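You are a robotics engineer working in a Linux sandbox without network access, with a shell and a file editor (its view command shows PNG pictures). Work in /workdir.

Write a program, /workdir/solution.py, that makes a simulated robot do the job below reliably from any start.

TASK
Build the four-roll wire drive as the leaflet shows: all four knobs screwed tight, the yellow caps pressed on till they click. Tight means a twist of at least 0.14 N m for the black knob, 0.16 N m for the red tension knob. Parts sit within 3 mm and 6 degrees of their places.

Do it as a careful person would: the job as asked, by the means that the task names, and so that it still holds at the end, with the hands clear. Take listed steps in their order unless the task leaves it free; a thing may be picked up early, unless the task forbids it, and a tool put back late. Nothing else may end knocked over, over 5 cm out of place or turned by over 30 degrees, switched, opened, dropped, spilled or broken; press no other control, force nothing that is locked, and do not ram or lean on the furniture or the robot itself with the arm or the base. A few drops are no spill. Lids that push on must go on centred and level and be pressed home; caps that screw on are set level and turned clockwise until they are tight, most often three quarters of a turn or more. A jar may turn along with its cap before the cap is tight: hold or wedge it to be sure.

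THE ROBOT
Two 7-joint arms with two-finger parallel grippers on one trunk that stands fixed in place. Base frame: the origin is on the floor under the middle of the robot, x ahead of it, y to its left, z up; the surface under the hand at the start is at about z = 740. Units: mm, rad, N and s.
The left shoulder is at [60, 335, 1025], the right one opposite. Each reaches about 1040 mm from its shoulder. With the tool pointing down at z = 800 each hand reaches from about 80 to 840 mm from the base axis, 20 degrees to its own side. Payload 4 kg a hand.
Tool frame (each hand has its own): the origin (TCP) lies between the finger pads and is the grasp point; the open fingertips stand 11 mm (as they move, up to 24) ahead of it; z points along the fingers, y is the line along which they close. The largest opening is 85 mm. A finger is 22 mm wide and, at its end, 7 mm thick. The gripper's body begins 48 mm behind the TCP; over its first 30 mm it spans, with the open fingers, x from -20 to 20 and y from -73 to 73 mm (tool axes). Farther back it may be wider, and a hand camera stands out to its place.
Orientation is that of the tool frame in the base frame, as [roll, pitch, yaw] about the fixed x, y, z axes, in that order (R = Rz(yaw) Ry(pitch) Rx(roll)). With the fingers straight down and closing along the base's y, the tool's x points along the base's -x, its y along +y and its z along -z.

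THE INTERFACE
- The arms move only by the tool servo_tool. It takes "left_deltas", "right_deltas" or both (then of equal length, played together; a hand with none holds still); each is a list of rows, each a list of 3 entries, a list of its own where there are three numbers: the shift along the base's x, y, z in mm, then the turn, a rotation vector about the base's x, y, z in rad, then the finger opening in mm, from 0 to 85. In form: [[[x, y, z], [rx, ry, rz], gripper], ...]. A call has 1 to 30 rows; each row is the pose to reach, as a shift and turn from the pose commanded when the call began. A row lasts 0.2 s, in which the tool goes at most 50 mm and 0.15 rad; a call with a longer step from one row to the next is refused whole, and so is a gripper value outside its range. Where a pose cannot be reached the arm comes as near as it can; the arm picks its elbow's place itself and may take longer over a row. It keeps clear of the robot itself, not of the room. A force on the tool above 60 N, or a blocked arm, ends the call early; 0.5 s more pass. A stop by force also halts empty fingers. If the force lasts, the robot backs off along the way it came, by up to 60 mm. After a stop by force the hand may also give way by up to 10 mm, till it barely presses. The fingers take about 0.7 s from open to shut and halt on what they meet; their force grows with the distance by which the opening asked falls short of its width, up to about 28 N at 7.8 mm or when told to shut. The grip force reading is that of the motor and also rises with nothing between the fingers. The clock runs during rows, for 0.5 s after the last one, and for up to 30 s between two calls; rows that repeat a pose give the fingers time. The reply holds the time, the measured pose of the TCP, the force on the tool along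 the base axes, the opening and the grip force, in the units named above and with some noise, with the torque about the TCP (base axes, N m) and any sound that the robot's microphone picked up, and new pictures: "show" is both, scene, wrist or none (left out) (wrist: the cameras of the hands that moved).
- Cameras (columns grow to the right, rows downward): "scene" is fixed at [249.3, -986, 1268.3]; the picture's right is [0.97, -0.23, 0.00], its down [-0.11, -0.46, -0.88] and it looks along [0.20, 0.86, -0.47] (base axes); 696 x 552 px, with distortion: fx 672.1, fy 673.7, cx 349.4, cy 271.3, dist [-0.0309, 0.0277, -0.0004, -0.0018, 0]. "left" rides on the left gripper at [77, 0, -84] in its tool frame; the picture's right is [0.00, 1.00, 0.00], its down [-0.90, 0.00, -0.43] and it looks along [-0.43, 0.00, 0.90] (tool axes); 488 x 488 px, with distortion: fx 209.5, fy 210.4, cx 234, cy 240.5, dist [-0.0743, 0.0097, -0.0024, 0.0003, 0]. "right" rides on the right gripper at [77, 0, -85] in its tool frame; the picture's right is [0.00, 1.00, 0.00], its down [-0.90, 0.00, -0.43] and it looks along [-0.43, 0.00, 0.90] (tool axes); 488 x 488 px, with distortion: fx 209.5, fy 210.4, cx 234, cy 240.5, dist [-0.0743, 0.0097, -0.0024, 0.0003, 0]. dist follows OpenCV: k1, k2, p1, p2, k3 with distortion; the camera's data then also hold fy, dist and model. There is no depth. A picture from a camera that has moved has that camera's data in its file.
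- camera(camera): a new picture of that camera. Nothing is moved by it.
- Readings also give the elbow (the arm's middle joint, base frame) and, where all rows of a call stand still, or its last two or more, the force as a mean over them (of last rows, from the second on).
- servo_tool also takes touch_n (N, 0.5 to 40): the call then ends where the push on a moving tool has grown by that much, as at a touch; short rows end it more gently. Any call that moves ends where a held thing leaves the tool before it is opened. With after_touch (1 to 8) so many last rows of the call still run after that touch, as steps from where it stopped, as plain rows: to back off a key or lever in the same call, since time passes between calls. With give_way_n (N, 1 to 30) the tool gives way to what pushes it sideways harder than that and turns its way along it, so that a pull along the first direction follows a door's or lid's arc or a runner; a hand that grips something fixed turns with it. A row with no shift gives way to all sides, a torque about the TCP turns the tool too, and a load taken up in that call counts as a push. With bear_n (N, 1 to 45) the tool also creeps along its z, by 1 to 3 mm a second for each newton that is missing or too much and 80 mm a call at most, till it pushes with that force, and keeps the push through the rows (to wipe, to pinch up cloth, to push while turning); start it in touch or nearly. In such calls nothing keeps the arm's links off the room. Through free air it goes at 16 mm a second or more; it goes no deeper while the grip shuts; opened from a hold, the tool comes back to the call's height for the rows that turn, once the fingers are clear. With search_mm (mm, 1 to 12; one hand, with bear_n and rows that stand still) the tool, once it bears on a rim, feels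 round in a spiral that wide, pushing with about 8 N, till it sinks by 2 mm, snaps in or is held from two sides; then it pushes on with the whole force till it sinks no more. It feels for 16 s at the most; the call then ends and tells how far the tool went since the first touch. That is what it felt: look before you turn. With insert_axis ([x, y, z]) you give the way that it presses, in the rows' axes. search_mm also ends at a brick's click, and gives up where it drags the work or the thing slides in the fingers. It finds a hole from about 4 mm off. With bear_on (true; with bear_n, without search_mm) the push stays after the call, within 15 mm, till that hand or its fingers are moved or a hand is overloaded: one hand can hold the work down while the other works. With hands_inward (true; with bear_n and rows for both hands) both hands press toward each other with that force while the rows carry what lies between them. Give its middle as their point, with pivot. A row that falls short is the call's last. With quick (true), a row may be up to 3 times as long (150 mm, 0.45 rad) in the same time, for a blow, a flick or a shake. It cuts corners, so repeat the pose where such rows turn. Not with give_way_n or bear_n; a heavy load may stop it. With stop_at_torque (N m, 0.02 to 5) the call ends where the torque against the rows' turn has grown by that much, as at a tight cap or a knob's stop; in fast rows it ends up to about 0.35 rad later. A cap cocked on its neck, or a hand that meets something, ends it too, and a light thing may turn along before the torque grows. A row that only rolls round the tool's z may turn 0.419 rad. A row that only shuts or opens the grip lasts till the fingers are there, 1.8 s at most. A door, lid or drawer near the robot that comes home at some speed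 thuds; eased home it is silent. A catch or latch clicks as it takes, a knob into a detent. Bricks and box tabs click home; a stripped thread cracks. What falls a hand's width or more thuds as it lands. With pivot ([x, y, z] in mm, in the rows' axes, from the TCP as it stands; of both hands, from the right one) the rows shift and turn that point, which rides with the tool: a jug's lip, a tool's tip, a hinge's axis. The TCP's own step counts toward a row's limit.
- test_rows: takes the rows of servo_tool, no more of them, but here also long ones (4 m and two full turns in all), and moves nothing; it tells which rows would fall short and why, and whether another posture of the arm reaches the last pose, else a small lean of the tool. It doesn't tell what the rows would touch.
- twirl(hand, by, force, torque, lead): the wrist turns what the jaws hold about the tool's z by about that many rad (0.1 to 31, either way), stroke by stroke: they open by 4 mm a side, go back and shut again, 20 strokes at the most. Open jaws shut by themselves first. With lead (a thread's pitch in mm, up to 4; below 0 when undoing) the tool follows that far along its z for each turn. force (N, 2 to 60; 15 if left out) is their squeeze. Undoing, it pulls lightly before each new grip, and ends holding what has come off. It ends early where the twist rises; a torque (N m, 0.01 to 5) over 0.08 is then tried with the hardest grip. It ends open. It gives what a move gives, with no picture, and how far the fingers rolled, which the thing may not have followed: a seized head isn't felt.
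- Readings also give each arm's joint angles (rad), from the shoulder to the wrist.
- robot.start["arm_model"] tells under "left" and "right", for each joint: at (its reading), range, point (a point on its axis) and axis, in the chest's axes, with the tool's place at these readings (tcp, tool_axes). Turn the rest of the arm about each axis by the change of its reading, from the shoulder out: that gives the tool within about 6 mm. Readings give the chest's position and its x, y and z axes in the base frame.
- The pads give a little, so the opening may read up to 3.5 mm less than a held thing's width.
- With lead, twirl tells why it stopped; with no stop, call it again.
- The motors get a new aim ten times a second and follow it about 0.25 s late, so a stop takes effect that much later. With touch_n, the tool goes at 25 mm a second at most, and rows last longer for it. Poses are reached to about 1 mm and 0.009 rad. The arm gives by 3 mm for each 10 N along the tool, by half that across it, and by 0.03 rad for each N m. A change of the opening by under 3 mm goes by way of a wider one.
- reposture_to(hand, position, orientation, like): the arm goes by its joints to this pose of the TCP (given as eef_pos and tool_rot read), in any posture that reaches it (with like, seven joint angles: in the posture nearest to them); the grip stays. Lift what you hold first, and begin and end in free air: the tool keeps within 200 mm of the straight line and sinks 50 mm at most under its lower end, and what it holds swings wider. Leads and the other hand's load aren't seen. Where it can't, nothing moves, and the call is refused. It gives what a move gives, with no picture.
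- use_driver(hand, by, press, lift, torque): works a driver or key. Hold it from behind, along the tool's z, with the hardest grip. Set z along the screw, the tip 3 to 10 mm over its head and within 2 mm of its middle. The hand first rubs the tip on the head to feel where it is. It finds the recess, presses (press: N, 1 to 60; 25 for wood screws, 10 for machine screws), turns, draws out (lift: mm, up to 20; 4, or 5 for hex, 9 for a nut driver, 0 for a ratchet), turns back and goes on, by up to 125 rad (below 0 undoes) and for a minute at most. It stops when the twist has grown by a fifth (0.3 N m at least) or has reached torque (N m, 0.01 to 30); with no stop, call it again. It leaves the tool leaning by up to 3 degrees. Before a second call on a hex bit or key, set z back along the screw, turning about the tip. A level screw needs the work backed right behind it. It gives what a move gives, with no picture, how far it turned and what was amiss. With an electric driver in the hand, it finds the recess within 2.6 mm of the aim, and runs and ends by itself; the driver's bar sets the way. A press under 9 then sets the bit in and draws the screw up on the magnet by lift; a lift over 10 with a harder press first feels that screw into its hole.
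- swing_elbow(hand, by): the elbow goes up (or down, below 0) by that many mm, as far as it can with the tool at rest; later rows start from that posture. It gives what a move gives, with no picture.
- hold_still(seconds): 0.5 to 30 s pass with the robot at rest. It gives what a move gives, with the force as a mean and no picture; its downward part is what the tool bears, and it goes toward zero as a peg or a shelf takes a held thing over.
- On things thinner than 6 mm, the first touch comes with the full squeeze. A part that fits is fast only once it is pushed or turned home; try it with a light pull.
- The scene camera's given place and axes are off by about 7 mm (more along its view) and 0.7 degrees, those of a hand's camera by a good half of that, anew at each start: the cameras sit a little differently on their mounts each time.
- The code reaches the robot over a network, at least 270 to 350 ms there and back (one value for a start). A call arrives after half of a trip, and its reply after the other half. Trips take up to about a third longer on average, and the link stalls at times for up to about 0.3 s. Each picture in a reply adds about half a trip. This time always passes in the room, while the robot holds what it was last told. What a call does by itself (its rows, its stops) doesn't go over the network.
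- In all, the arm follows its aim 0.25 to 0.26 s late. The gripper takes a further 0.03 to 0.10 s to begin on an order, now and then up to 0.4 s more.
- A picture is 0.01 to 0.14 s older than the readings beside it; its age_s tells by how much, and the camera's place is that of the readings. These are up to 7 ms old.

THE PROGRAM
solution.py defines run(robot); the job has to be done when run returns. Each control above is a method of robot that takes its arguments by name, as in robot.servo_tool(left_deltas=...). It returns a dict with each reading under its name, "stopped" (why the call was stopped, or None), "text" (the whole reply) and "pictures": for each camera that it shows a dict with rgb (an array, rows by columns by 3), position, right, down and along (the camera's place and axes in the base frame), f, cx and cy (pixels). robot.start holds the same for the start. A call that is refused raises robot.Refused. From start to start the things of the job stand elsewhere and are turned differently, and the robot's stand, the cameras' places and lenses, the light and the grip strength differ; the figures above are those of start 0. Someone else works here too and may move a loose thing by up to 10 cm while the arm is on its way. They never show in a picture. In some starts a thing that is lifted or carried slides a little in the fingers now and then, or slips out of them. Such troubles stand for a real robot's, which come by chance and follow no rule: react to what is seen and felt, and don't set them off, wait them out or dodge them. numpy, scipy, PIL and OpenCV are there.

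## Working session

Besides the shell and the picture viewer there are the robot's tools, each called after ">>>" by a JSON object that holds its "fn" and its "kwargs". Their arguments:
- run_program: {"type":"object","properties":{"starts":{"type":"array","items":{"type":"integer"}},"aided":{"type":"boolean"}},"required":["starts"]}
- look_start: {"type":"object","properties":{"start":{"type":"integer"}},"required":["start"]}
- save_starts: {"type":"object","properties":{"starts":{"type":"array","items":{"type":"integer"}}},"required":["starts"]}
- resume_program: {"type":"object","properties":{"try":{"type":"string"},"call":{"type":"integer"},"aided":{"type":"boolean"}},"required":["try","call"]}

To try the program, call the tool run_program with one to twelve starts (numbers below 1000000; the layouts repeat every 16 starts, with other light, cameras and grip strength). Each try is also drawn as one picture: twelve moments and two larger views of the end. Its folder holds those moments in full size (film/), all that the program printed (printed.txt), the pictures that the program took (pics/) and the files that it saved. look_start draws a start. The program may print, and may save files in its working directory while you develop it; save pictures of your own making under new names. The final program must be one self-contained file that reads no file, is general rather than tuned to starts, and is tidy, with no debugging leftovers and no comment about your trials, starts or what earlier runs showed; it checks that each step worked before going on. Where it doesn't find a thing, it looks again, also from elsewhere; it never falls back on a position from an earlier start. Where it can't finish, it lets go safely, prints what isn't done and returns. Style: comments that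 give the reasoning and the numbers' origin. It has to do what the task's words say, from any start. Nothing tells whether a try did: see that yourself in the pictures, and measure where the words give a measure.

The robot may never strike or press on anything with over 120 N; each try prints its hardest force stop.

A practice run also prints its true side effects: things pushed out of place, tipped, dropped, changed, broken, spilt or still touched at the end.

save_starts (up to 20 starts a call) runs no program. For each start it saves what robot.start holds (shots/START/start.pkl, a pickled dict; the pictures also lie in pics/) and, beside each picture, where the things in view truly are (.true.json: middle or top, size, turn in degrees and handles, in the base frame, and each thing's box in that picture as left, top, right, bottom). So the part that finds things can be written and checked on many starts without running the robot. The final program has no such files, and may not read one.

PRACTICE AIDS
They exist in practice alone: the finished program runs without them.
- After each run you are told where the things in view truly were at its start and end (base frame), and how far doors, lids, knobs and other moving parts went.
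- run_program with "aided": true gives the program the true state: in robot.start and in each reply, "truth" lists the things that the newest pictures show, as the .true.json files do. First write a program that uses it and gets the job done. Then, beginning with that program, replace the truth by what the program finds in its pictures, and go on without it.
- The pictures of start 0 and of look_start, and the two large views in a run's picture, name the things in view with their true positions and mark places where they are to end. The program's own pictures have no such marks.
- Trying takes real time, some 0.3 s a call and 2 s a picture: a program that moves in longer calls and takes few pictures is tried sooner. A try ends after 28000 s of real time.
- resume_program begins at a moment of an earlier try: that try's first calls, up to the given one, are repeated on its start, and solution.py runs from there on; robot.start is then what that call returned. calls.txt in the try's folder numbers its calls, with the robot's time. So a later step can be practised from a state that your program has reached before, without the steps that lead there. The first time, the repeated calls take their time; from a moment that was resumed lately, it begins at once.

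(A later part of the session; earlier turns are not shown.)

```bash
cd /workdir; ls dev dev/src runs; wc -l dev/src/*.py
```

```text
dev:
SOL
build.sh
col.py
ed.py
ex1.py
ex2.py
ex3.py
ex4.py
ex5.py
ex6.py
ex7.py
fit2.py
fit3.py
fitplate.py
head.py
hook.py
lg.sh
lib0.py
mont.py
mos.pkl
o1.txt
o2.txt
off.py
parts.pkl
parts0.pkl
parts6.pkl
plate0.pkl
plate1.pkl
sm.py
src
t_a.py
t_cal.py
t_cap.py
t_col.py
t_col2.py
t_det.py
t_h.py
t_h2.py
t_leaf.py
t_m.py
t_mos.py
t_pl.py
t_plan.py
t_px.py
t_r.py
t_rev.py
t_v.py
t_x.py

dev/src:
00_head.py
10_geometry.py
20_shapes.py
30_gripper.py
40_vision.py
50_hand.py
60_bench.py
70_plan.py
80_job.py

runs:
002_start0
003_start0
004_start10
004_start13
004_start15
004_start4
005_start0
005_start16
006_start0
006_start32
007_start0
007_start1
007_start10
007_start11
007_start2
007_start3
007_start4
007_start5
007_start6
007_start7
007_start8
007_start9
008_start13
008_start15
008_start4
008_start9
009_start12
009_start13
009_start15
009_start4
010_start17
010_start18
010_start19
010_start21
010_start22
010_start29
010_start30
010_start48
   21 dev/src/00_head.py
  148 dev/src/10_geometry.py
  130 dev/src/20_shapes.py
   39 dev/src/30_gripper.py
  277 dev/src/40_vision.py
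  203 dev/src/50_hand.py
  290 dev/src/60_bench.py
  217 dev/src/70_plan.py
  290 dev/src/80_job.py
 1615 total
```

```bash
cd /workdir/dev; cat src/00_head.py src/10_geometry.py src/20_shapes.py src/30_gripper.py
```

```text
"""Builds the four-roll wire drive in the order of its leaflet.

The base plate is both the work and the target on which the hand cameras are
calibrated. Each loose part is found by colour, measured by fitting its shape
to the pictures, looked at again just before it is gripped, checked in the
fingers, set in its place and checked there.
"""
import itertools
from dataclasses import dataclass, field, replace
from functools import cached_property, lru_cache

import cv2
import numpy as np
from scipy import ndimage
from scipy.spatial.transform import Rotation


class Setback(Exception):
    """A step did not work out; it may be tried again."""


# ---------------------------------------------------------------- geometry
# A pose is a 4 x 4 matrix. Lengths are in mm, angles in rad.

EX, EY, EZ = np.eye(3)


def first(entry):
    return entry[0]


def norm(v):
    return float(np.linalg.norm(v))


def unit(v):
    v = np.asarray(v, float)
    return v / np.maximum(np.linalg.norm(v, axis=-1, keepdims=True), 1e-9)


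def wrap(angle, period=2 * np.pi):
    return (angle + period / 2) % period - period / 2


def turn(rotvec):
    return cv2.Rodrigues(np.array(rotvec, float))[0]


def rotvec_of(rot):
    return Rotation.from_matrix(rot).as_rotvec()


def angle_between(a, b):
    return float(np.arccos(np.clip(unit(a) @ unit(b), -1, 1)))


def swing(a, b):
    """The shortest turn that takes direction a to direction b."""
    axis = np.cross(a, b)
    if norm(axis) < 1e-9:
        axis = np.cross(a, EX if abs(unit(a)[0]) < 0.9 else EY)
    return turn(unit(axis) * angle_between(a, b))


def pose_of(place=(0, 0, 0), rot=np.eye(3)):
    pose = np.eye(4)
    pose[:3, :3], pose[:3, 3] = rot, place
    return pose


def inverse(pose):
    return pose_of(-pose[:3, :3].T @ pose[:3, 3], pose[:3, :3].T)


def apply(pose, points):
    return np.asarray(points, float) @ pose[:3, :3].T + pose[:3, 3]


def moved(pose, shift=(0, 0, 0), rot=np.eye(3)):
    """The pose shifted, and turned about its own origin, in base axes."""
    return pose_of(pose[:3, 3] + shift, rot @ pose[:3, :3])


def turned_about(pose, point, rot):
    return pose_of(point, rot) @ moved(pose, -point)


def at_height(pose, z):
    return moved(pose, EZ * (z - pose[2, 3]))


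def tilt_of(pose):
    return angle_between(pose[:3, 2], EZ)


def yaw_of(pose):
    return np.arctan2(pose[1, 0], pose[0, 0])


def apart(a, b):
    """How far two poses differ: in place (mm) and in turn (rad)."""
    return np.array([norm((a - b)[:3, 3]), norm(rotvec_of(a[:3, :3] @ b[:3, :3].T))])


class Solid:
    """A convex body: an outline, scaled to a list of (z, scale) levels."""

    def __init__(self, outline, levels, colour, at=(0, 0), spacing=2.0):
        self.colour = colour
        n, m = len(outline), len(levels)
        grid = np.array([np.c_[outline * s + at, np.full(n, z)] for z, s in levels])
        self.corners = grid.reshape(-1, 3)
        along = np.roll(grid, -1, 1) - grid
        sides = unit(np.cross(along[:-1], grid[1:] - grid[:-1])).reshape(-1, 3)
        self.normals = np.vstack([sides, -EZ, EZ])
        anchors = np.vstack([grid[:-1].reshape(-1, 3), grid[0, 0], grid[-1, 0]])
        self.offsets = np.sum(self.normals * anchors, 1)
        edges = []
        for j, k in itertools.product(range(m), range(n)):
            below = (j - 1) * n + k if j else len(sides)
            above = j * n + k if j < m - 1 else len(sides) + 1
            edges.append((grid[j, k], along[j, k], below, above))
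            if j < m - 1:
                edges.append((grid[j, k], grid[j + 1, k] - grid[j, k], above, j * n + (k - 1) % n))
        points, tangents, faces = [], [], []
        for start, span, a, b in edges:
            count = int(norm(span) / spacing + 0.63) or 1
            points += [start + span * (i + 0.5) / count for i in range(count)]
            tangents += [unit(span)] * count
            faces += [(a, b)] * count
        self.points, self.tangents, self.faces = map(np.array, (points, tangents, faces))
        pairs = self.normals[self.faces]
        self.outward = unit(pairs.sum(1))
        self.sharp = np.sum(pairs[:, 0] * pairs[:, 1], 1) < 0.3
        self.middle = self.corners.mean(0)
        self.radius = np.linalg.norm(self.corners - self.middle, axis=1).max()

    def entry(self, eye, points):
        """Where the rays from eye enter the body (1 is at the point), else inf."""
        rays = points - eye
        result = np.full(len(rays), np.inf)
        near = np.linalg.norm(np.cross(unit(rays), self.middle - eye), axis=1) < self.radius
        slope = rays[near] @ self.normals.T
        slope[np.abs(slope) < 1e-9] = 1e-9
        t = (self.offsets - self.normals @ eye) / slope
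        enters = np.where(slope < 0, t, 0).max(1)
        leaves = np.where(slope > 0, t, np.inf).min(1)
        result[near] = np.where(enters < leaves, enters, np.inf)
        return result


def circle(n=24):
    angles = np.arange(n) * 2 * np.pi / n
    return np.c_[np.cos(angles), np.sin(angles)]


def rectangle(length, width):
    return np.array([[1, 1], [-1, 1], [-1, -1], [1, -1]]) * [length / 2, width / 2]


def lathe(levels, colour, at=(0, 0), n=24):
    """A turned body from (z, radius) levels."""
    return Solid(circle(n), levels, colour, at)


def block(length, width, low, high, colour, at=(0, 0), spacing=2.0):
    return Solid(rectangle(length, width), [(low, 1), (high, 1)], colour, at, spacing)


# ------------------------------------------------------------------ the kit
# Sizes were measured by fitting these shapes to close pictures. The plate's
# frame lies in the middle of its top face, x toward the pressure arms.

BENCH_Z = 740       # from the task; only a first guess, the pictures refine it
BENCH_DROP = 60     # the bench lies this far below the plate's top,
BOARD_DROP = 50     # and the wooden board under the plate this far
PLATE_SIZE = (120, 250)

SHAFTS = [(-10.35, 45), (-10.35, -45)]
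PINION_PIN = (-24, 0)
END_SOCKETS = [(10.1, 82), (10.1, -82)]
MID_SOCKET = (10.1, 0)
PIVOTS = [(30.5, 13), (30.5, -13)]
AXLES = [(30.5, 45), (30.5, -45)]
STUDS = [(30.5, 104), (30.5, -104)]
BOLTS = list(itertools.product((52.5, -50), (110.4, -110.4)))

PLATE = [
    block(119.2, 248.9, -8, 0, "blue", spacing=4.1),    # inside its rounded edge
    block(19.5, 30.4, 0, 6.6, "steel", MID_SOCKET),
    lathe([(0, 4), (13.7, 4), (16.7, 2.2)], "steel", PINION_PIN),
    *(block(19.5, 21.6, 0, 6.6, "steel", at) for at in END_SOCKETS),
    *(lathe([(0, 5), (23.2, 5), (24.2, 4)], "steel", at) for at in SHAFTS),
    *(lathe([(24.2, 3), (32.1, 3), (33.6, 1.8)], "steel", at) for at in SHAFTS),
    *(lathe([(0, 4), (15.6, 4), (18.6, 2.2)], "steel", at) for at in PIVOTS),
    *(lathe([(0, 4), (11.1, 4), (12.1, 3.2)], "steel", at) for at in STUDS),
    *(lathe([(12.1, 3), (22, 3), (23.5, 1.8)], "steel", at) for at in STUDS),
    *(lathe([(0, 4), (3, 4)], "steel", at, 12) for at in BOLTS),
]


def hole(radius, z, at=(0, 0)):
    """The mouth of a hole, as a thin patch on a face."""
    return lathe([(z - 0.1, radius), (z + 0.1, radius)], "hole", at, 16)


def disc(radius, bore, colour):
    return [lathe([(0, radius), (12, radius)], colour, n=48), hole(bore, 12)]


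def seats(places, z, yaw=0.0):
    return [pose_of((x, y, z), turn(EZ * np.copysign(yaw, y))) for x, y in places]


QUARTER = np.pi / 2
ACROSS, ALONG = (QUARTER, -QUARTER), (0.0, np.pi)   # headings at which the pads close along x, y


@dataclass(eq=False)
class Handle:
    """Where a part may be gripped."""
    width: float        # between the pads
    band: tuple         # from the fingertips up to its top: the heights that the pads touch
    headings: tuple = ()    # of the hand, in the part's frame; any will do if it is round
    at: tuple = (0, 0)
    floor: float = 0    # what the fingers must stay above


@dataclass(eq=False)
class Kind:
    """A kind of part. Its frame lies in the middle of its foot."""
    name: str
    solids: list
    handles: list
    seats: list         # where parts of this kind end, in the plate's frame
    entry: float        # how far over its seat it first meets its pin or socket
    headings: tuple     # of the hand over the seat, at which the fingers miss the neighbours
    drop: float = 0     # how far it slides home by itself, since a neighbour stops the fingers
    period: float = 0   # the turn about z after which it is as before; 0 if it is round
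    two_sided: bool = False     # either end may be up
    clicks: bool = False
    twist: float = 0.0          # N m, from the task

    @cached_property
    def points(self):
        """Points along all its edges."""
        return np.vstack([np.vstack([solid.corners, solid.points])
                          for solid in self.solids if solid.colour != "hole"])

    @cached_property
    def middle(self):
        return EZ * self.points[:, 2].max() / 2


# In the order of the leaflet's steps 2 to 9.
KINDS = [
    Kind("white gear", disc(26.2, 5.3, "white"), [Handle(50.3, (3, 12))],
         seats(SHAFTS, 0), 33.6, ACROSS, two_sided=True),
    Kind("brass pinion", disc(21, 4.3, "brass"), [Handle(41, (3, 12))],
         seats([PINION_PIN], 0), 16.7, ACROSS, drop=5, two_sided=True),
    Kind("brass wire guide", [block(15, 13, 0, 36, "brass")],
         [Handle(13.3, (18, 36), ALONG), Handle(15.3, (18, 36), ACROSS)],
         seats(END_SOCKETS, 0, QUARTER), 6.6, ACROSS + ALONG, period=np.pi, two_sided=True),
    Kind("white wire guide", [block(24, 13, 0, 36, "white")],
         [Handle(13.3, (21, 36), ALONG), Handle(24.3, (21, 36), ACROSS)],
         seats([MID_SOCKET], 0, QUARTER), 6.6, ACROSS + ALONG, period=np.pi, two_sided=True),
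    Kind("pressure arm",
         [block(112, 19, 0, 12, "steel"), lathe([(12, 4), (31, 4), (34, 2.2)], "pin", (-13.5, 0)),
          hole(4.3, 12, (45.5, 0)), hole(4.3, 12, (-45.5, 0))],
         [Handle(19, (3, 12), ALONG), Handle(8, (15, 31), at=(-13.5, 0), floor=12)],
         seats([(30.5, 58.5), (30.5, -58.5)], 0, QUARTER), 23.5, ACROSS, drop=10, period=2 * np.pi),
    Kind("grooved drive roll", disc(20, 5.3, "steel"), [Handle(40, (3, 12))],
         seats(SHAFTS, 12), 21.6, ACROSS, two_sided=True),
    Kind("black pressure roll", disc(19.8, 4.3, "black"), [Handle(39.3, (3, 12))],
         seats(AXLES, 12), 22, ALONG, drop=5, two_sided=True),
    Kind("yellow axle cap", [lathe([(0, 7.9), (15.6, 7.6)], "yellow")], [Handle(16, (6, 16))],
         seats(AXLES, 24), 10, ACROSS + ALONG, clicks=True),
    Kind("black knob",
         [lathe([(7.2, 12), (10.5, 14.4), (21.5, 14.4), (24, 12.6)], "black", n=6),
          lathe([(0, 7.4), (7.2, 7.4)], "brass"), hole(3.3, 0)], [Handle(26.7, (10, 24))],
         seats(SHAFTS, 24), 9.6, (), twist=0.14),
    Kind("red tension knob",
         [lathe([(28, 10.7), (29, 11.7), (45, 11.7), (46, 10.7)], "red"),
          lathe([(0, 8), (28, 8)], "red")], [Handle(22.8, (30, 46))],
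         seats(STUDS, 12), 11.5, (), twist=0.16),
]


@dataclass(eq=False)
class Part:
    kind: Kind
    pose: np.ndarray
    views: list = field(default_factory=list)   # those that show it where it lies now

    @property
    def middle(self):
        return apply(self.pose, self.kind.middle)


# -------------------------------------------------------------- the gripper
# Its shape in the tool frame, after the task's figures and the pictures.

WIDE_OPEN, PAD_WIDTH = 85, 22
CAMERA = pose_of((76.85, 0, -84.35), turn(-0.4436 * EY) @ turn(np.pi / 2 * EZ))


def fingertip(gap):
    """How far the fingertips stand ahead of the TCP: they ride on 57.5 mm links."""
    return np.sqrt(57.5 ** 2 - (gap / 2 - 5.5) ** 2) - 33


def lattice(xs, ys, zs):
    return np.array(list(itertools.product(xs, ys, zs)), float)


@lru_cache(maxsize=None)
def finger_pieces(gap):
    """Points on the convex pieces of both fingers and of the palm."""
    pad = lattice(np.linspace(-11, 11, 7), (0, 4, 8), (0, 5, 10, 19, 28, 37))
    knuckle = [(x, y, z) for x in (-14, 0, 14)
               for y, z in ((6, 22), (12, 22), (17, 29), (22, 36), (31, 48), (31, 60), (6, 48))]
    links = [(x, y, z) for x in (-20, 0, 20)
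             for y, z in ((1, 40), (13, 39), (24, 60), (24, 75), (-1, 48))]
    pieces = [(np.array(piece) * (1, 1, -1) + (0, gap / 2, fingertip(gap))) * (1, side, 1)
              for piece in (pad, knuckle, links) for side in (1, -1)]
    return pieces + [lattice((-30, 0, 30), (-40, -20, 0, 20, 40), (-48, -75))]


@lru_cache(maxsize=None)
def hand_points(gap):
    """Points all over the hand, with its camera and the wrist, to test for room."""
    wrist = [np.c_[46 * circle(12), np.full(12, z)] for z in (-90, -140, -200, -260, -320)]
    camera = lattice((60, 85, 112), (-26, 0, 26), (-68, -115))
    bulge = lattice((85,), (-45, 0, 45), (-130, -170))
    box = lattice((-64,), (-20, 0, 20), (-72, -105, -135))      # opposite the camera
    return np.vstack([*finger_pieces(gap), *wrist, camera, bulge, box])
```

```bash
cd /workdir/dev; cat src/40_vision.py
```

```text
# ------------------------------------------------------------------- vision

WOOD = np.array([185, 157, 111.0])      # each camera is balanced to see the board so

# Mean and spread of redness, yellowness and brightness, as measured in balanced pictures.
PALETTE = {
    "wood": ((0.16, 0.24, 5.05), (0.04, 0.028, 0.25)),
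    "dim wood": ((0.2, 0.2, 4.45), (0.03, 0.035, 0.2)),
    "green": ((-0.14, 0.24, 4.75), (0.045, 0.035, 0.3)),
    "dim green": ((-0.08, 0.16, 4.2), (0.04, 0.04, 0.22)),
    "rim": ((0.01, 0.24, 4.8), (0.05, 0.025, 0.3)),     # wood and green, blurred together
    "blue": ((-0.22, 0.0, 4.6), (0.05, 0.03, 0.35)),
    "brass": ((0.22, 0.58, 4.9), (0.1, 0.08, 0.35)),
    "dim brass": ((0.34, 0.43, 4.2), (0.05, 0.09, 0.22)),
    "yellow": ((0.16, 0.9, 5.1), (0.08, 0.12, 0.35)),
    "red": ((0.92, -0.35, 4.25), (0.13, 0.1, 0.35)),
    "white": ((0.02, 0.06, 5.35), (0.03, 0.025, 0.15)),
    "dim white": ((0.07, 0.12, 4.8), (0.04, 0.03, 0.28)),
    "steel": ((0.02, 0.02, 5.1), (0.04, 0.03, 0.22)),
    "grey": ((0.05, 0.01, 4.6), (0.045, 0.035, 0.15)),
    "black": ((0.07, -0.01, 4.1), (0.05, 0.045, 0.22)),
}

# The colours that each surface may take on: metal mirrors its surroundings, black has a sheen.
LOOKS = {
    "wood": {"wood": 1, "dim wood": 1, "rim": 0.5},
    "green": {"green": 1, "dim green": 1, "rim": 1},
    "bench": {"wood": 1, "dim wood": 1, "green": 1, "dim green": 1, "rim": 1},
    "blue": {"blue": 1},
    "brass": {"brass": 1, "dim brass": 1, "yellow": 0.7},
    "yellow": {"yellow": 1, "brass": 0.7, "dim brass": 0.5},
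    "red": {"red": 1},
    "white": {"white": 1, "dim white": 1, "steel": 0.9, "grey": 0.5, "black": 0.2},
    "steel": {"white": 0.9, "dim white": 0.8, "steel": 1, "grey": 1, "black": 0.5},
    "pin": {"white": 0.6, "dim white": 1, "steel": 1, "grey": 1, "black": 1},
    "black": {"black": 1, "grey": 0.8, "steel": 0.3, "dim white": 0.2},
    "hole": dict.fromkeys(PALETTE, 0.7),
}
SURFACES = list(LOOKS)


def sample(image, pixels, how=cv2.INTER_LINEAR):
    grid = np.float32(pixels).reshape(-1, pixels.shape[-2], 2)
    return cv2.remap(image, grid, None, how).reshape(pixels.shape[:-1] + image.shape[2:])


class View:
    """One picture of a hand's camera."""

    def __init__(self, picture, hand):
        self.picture, self.hand, self.gap = picture, hand, round(hand.gap)
        axes = np.column_stack([picture[name] for name in ("right", "down", "along")])
        self.given = pose_of(picture["position"], turn(rotvec_of(axes)))
        self.tool = self.given @ inverse(CAMERA)
        self.focal = np.array([picture["f"], picture["fy"]])
        self.centre = np.array([picture["cx"], picture["cy"]])

    @property
    def pose(self):
        return self.given @ self.hand.mount

    @property
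    def eye(self):
        return self.pose[:3, 3]

    def project(self, points):
        """Pixels of base-frame points, by OpenCV's lens model."""
        local = (points - self.eye) @ self.pose[:3, :3]
        x, y = np.clip(local[..., :2] / np.maximum(local[..., 2:], 1), -3, 3).T
        k1, k2, p1, p2, k3 = self.picture["dist"]
        r = x * x + y * y
        radial = 1 + r * (k1 + r * (k2 + r * k3))
        bent = [x * radial + 2 * p1 * x * y + p2 * (r + 2 * x * x),
                y * radial + 2 * p2 * x * y + p1 * (r + 2 * y * y)]
        return np.array(bent).T * self.focal + self.centre

    def on_level(self, pixels, z):
        """Where the rays through these pixels meet the level z."""
        bent = ((pixels - self.centre) / self.focal).reshape(-1, 1, 2)
        flat = cv2.undistortPoints(bent, np.eye(3), np.array(self.picture["dist"]))[:, 0]
        rays = np.c_[flat, np.ones(len(flat))] @ self.pose[:3, :3].T
        return self.eye + rays * (z - self.eye[2]) / np.minimum(rays[:, 2:], -0.01)

    def fill(self, canvas, points, value, origin=(0, 0)):
        """Paints the convex hull of the points, placed to a sixteenth of a pixel."""
        pixels = np.round((self.project(points) - origin) * 16).astype(np.int32)
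        cv2.fillConvexPoly(canvas, cv2.convexHull(pixels), value, cv2.LINE_8, 4)

    @cached_property
    def clear(self):
        """1 where the hand's own fingers do not hide the room."""
        mask = np.ones(self.picture["rgb"].shape[:2], np.uint8)
        for piece in finger_pieces(self.gap):
            self.fill(mask, apply(self.tool, piece), 0)
        return cv2.erode(mask, np.ones((5, 5)), borderValue=0, borderType=cv2.BORDER_CONSTANT)

    def sees(self, pixels):
        return sample(self.clear, pixels, cv2.INTER_NEAREST) > 0

    @cached_property
    def layers(self):
        """For each surface, how much each pixel looks like it (0 to 255)."""
        r, g, b = cv2.split(np.log(np.float32(self.picture["rgb"] * self.hand.gain) + 10))
        traits = r - g, g - b - (r - g) / 2, g
        likely = np.array([sum(((trait - m) / s) ** 2 for trait, m, s in zip(traits, *colour))
                           for colour in PALETTE.values()])
        likely = (1 + likely / 4) ** -4     # heavy tails, for the blends along edges
        looks = np.float32([[look.get(colour, 0) for colour in PALETTE] for look in LOOKS.values()])
        return np.uint8(np.tensordot(looks, likely / likely.sum(0), 1) * 255)

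    def likeness(self, surfaces, pixels):
        """How much the pixels look like the surfaces with these indices (0 to 1)."""
        _, rows, columns = self.layers.shape
        stacked = pixels + np.multiply.outer(surfaces, (0, rows))
        return sample(self.layers.reshape(-1, columns), stacked) / 255


class Edges:
    """Points on the outlines and creases of a shape, as far as a view shows them.

    Screens are (solid, pose) pairs that may stand in the way.
    """

    def __init__(self, solids, pose, view, screens=()):
        eye = apply(inverse(pose), view.eye)
        found = []
        for solid in solids:
            facing = (solid.normals @ eye > solid.offsets)[solid.faces]
            outline = facing[:, 0] != facing[:, 1]
            keep = np.flatnonzero(outline | facing.all(1) & solid.sharp)
            for other in solids:
                if other is not solid:      # an edge vanishes even in front of its own colour
                    t = other.entry(eye, solid.points[keep])
                    keep = keep[np.isinf(t) if other.colour == solid.colour else t > 0.995]
            found.append((solid.points[keep], solid.tangents[keep], solid.outward[keep],
                          np.full(len(keep), SURFACES.index(solid.colour)), outline[keep]))
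        points, tangents, outward, surfaces, outline = map(np.concatenate, zip(*found))
        world = apply(pose, [points, points + 0.1 * tangents, points + 0.1 * outward])
        pixels, ahead, beside = view.project(world)
        normals = unit(ahead - pixels)[:, ::-1] * (1, -1)
        normals *= np.sign(np.sum(normals * (beside - pixels), 1, keepdims=True))
        keep = view.sees(pixels)
        for solid, place in screens:
            back = inverse(place)
            keep &= solid.entry(apply(back, view.eye), apply(back, world[0])) > 0.99
        self.view, self.count = view, keep.sum()
        self.points, self.pixels, self.normals, self.surfaces, self.outline = (
            array[keep] for array in (world[0], pixels, normals, surfaces, outline))

    def pulls(self):
        """By how many pixels each edge moves outward for a mm along each base axis."""
        nudged = self.view.project(self.points + 0.1 * np.eye(3)[:, None])
        return np.sum((nudged - self.pixels) * self.normals, 2).T / 0.1

    def contrasts(self, shifts):
        """For each shift of the shape, how much its colour falls off across its outline."""
        middle = self.points.mean(0)
        pixels = self.pixels + (self.view.project(middle + shifts) - self.view.project(middle))[:, None]
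        inner, outer = (self.view.likeness(self.surfaces, pixels + way * self.normals)
                        for way in (-2, 2))
        return (inner - 0.7 * outer) @ self.outline

    def offsets(self, reach):
        """How far along each normal the picture's edge lies (pixels), and how sure it is."""
        steps = np.arange(-reach - 2, reach + 2.01, 0.5)
        pixels = self.pixels + self.normals * steps[:, None, None]
        rgb = sample(self.view.picture["rgb"], pixels, cv2.INTER_CUBIC) * self.view.hand.gain
        slope = rgb[2:] - rgb[:-2]
        # A change of hue counts for more than one of brightness, which shadows also make.
        strength = np.linalg.norm(slope - 0.6 * slope.mean(2, keepdims=True), axis=2)
        before, here, after = strength[1:-3], strength[2:-2], strength[3:-1]
        own = self.view.likeness(self.surfaces, pixels)
        suits = (0.25 + own[:-6]) * (1.25 - own[6:] * self.outline)
        near = np.exp(-0.5 * (steps[3:-3, None] / reach) ** 2)
        best = np.argmax(here * suits * near * (here >= np.maximum(before, after)), 0)
        before, here, after, level = (array[best, np.arange(self.count)]
                                      for array in (before, here, after, rgb[3:-3, :, 1]))
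        peak = np.clip((before - after) / np.minimum(before - 2 * here + after, -1e-6), -1, 1)
        return steps[3:-3][best] + peak / 4, np.minimum(here / (4 + 0.08 * level), 1)


def shown_edges(solids, pose, views, screens):
    return [edges for edges in (Edges(solids, pose, view, screens) for view in views) if edges.count]


def slide(solids, pose, views, shifts, screens=()):
    """The pose, moved by that one of the shifts which suits the colours best."""
    total = sum(edges.contrasts(shifts) for edges in shown_edges(solids, pose, views, screens))
    return moved(pose, shifts[np.argmax(total - 0.01 * np.linalg.norm(shifts, axis=1))])


def fit(solids, pose, views, spread, reaches, axes=np.eye(3), screens=(), hands=()):
    """The pose, near the given one, whose edges match the views best.

    Spread is how far the pose may be off: three shifts and three turns, along
    the given axes. Each reach (pixels) is one round of searching for edges.
    The camera mounts of the listed hands are fitted along with the pose.
    """
    spread = np.r_[spread, [4, 4, 4, 0.01, 0.01, 0.01] * len(hands)]    # the task's figures
    stiffness = 1 / np.maximum(spread, 1e-5) ** 2
    total = np.zeros(len(spread))
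    for reach in reaches:
        middle = apply(pose, solids[0].middle)
        found = []
        for edges in shown_edges(solids, pose, views, screens):
            pulls, view = edges.pulls(), edges.view
            columns = [pulls @ axes, np.cross(edges.points - middle, pulls) @ axes]
            for hand in hands:
                seen = -view.pose[:3, :3] * (hand is view.hand)
                columns += [pulls @ seen, np.cross(edges.points - view.eye, pulls) @ seen]
            found.append((np.hstack(columns), *edges.offsets(reach)))
        if not found:
            break
        slopes, offsets, sure = map(np.concatenate, zip(*found))
        step = np.zeros(len(spread))
        for scale in reach * np.array([1, 0.5, 0.3, 0.2, 0.2, 0.2]):    # outliers fade out
            weighted = slopes.T * sure / (1 + ((offsets - slopes @ step) / scale) ** 2)
            step = np.linalg.solve(weighted @ slopes + np.diag(stiffness),
                                   weighted @ offsets - stiffness * total)
        total += step
        pose = pose_of(middle + axes @ step[:3], turn(axes @ step[3:6])) @ moved(pose, -middle)
        for hand, change in zip(hands, step[6:].reshape(-1, 6)):
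            hand.mount = hand.mount @ pose_of(change[:3], turn(change[3:]))
    return pose


@dataclass(order=True)
class Match:
    """How well a shape at a pose accounts for some views."""
    merit: float    # ranks rivals: the area (mm^2) explained, with a bonus for each edge found
    colour: float   # the share of its area that has its colour
    edges: float    # the share of its edges that the views show
    pose: np.ndarray = field(compare=False)
    kind: Kind = field(compare=False)

    @property
    def good(self):
        return self.colour > 0.55 and self.edges > 0.35


def bore_sign(pose, view):
    """Above 0 if a view shows the dark bore in the foot of a cap, below 0 if it is missing."""
    sight = unit(apply(inverse(pose), view.eye))
    pixels = view.project(apply(pose, np.outer((-6, -1, 1, 6), unit(np.cross(sight, EZ)))))
    if sight[2] > -0.3 or not view.sees(pixels).all():
        return 0
    light = np.log(sample(view.picture["rgb"], pixels).sum(1) + 10.0)
    return -sight[2] * (min(light @ (0.5, -0.5, -0.5, 0.5), 0.4) - 0.13)


def judge(kind, pose, views, screens=(), backdrop=None):
    """The Match of a part. Backdrop tells which pixels would show something else without it."""
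    solids = kind.solids
    merit, colours, hits = 0, [[0]], [[0]]
    for edges in shown_edges(solids, pose, views, screens):
        view = edges.view
        offsets, sure = edges.offsets(2)
        hits.append(sure * np.exp(-(offsets / 0.9) ** 2))
        corners = view.project(apply(pose, np.vstack([solid.corners for solid in solids])))
        low, high = np.clip([corners.min(0) - 1, corners.max(0) + 2], 0, len(view.clear)).astype(int)
        labels = np.zeros((high - low)[::-1], np.uint8)
        for solid in sorted(solids, key=lambda solid: -norm(apply(pose, solid.middle) - view.eye)):
            if solid.colour != "hole":
                view.fill(labels, apply(pose, solid.corners), SURFACES.index(solid.colour) + 1, low)
        labels *= view.clear[low[1]:high[1], low[0]:high[0]]
        pixels = np.argwhere(labels)[:, ::-1] + low
        own = view.layers[labels[labels > 0] - 1, pixels[:, 1], pixels[:, 0]] / 255
        colours.append(own)
        telling = backdrop(view, pixels) if backdrop and len(pixels) else True
        area = ((view.eye[2] - BENCH_Z) / view.focal[0]) ** 2      # of a pixel
        merit += area * np.sum(own - np.where(telling, 0.4, 0.75)) + 4 * np.sum(hits[-1] - 0.3)
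        if kind.clicks:
            merit += 500 * bore_sign(pose, view)
    return Match(merit / max(len(views), 1), np.concatenate(colours).mean(),
                 np.concatenate(hits).mean(), pose, kind)
```

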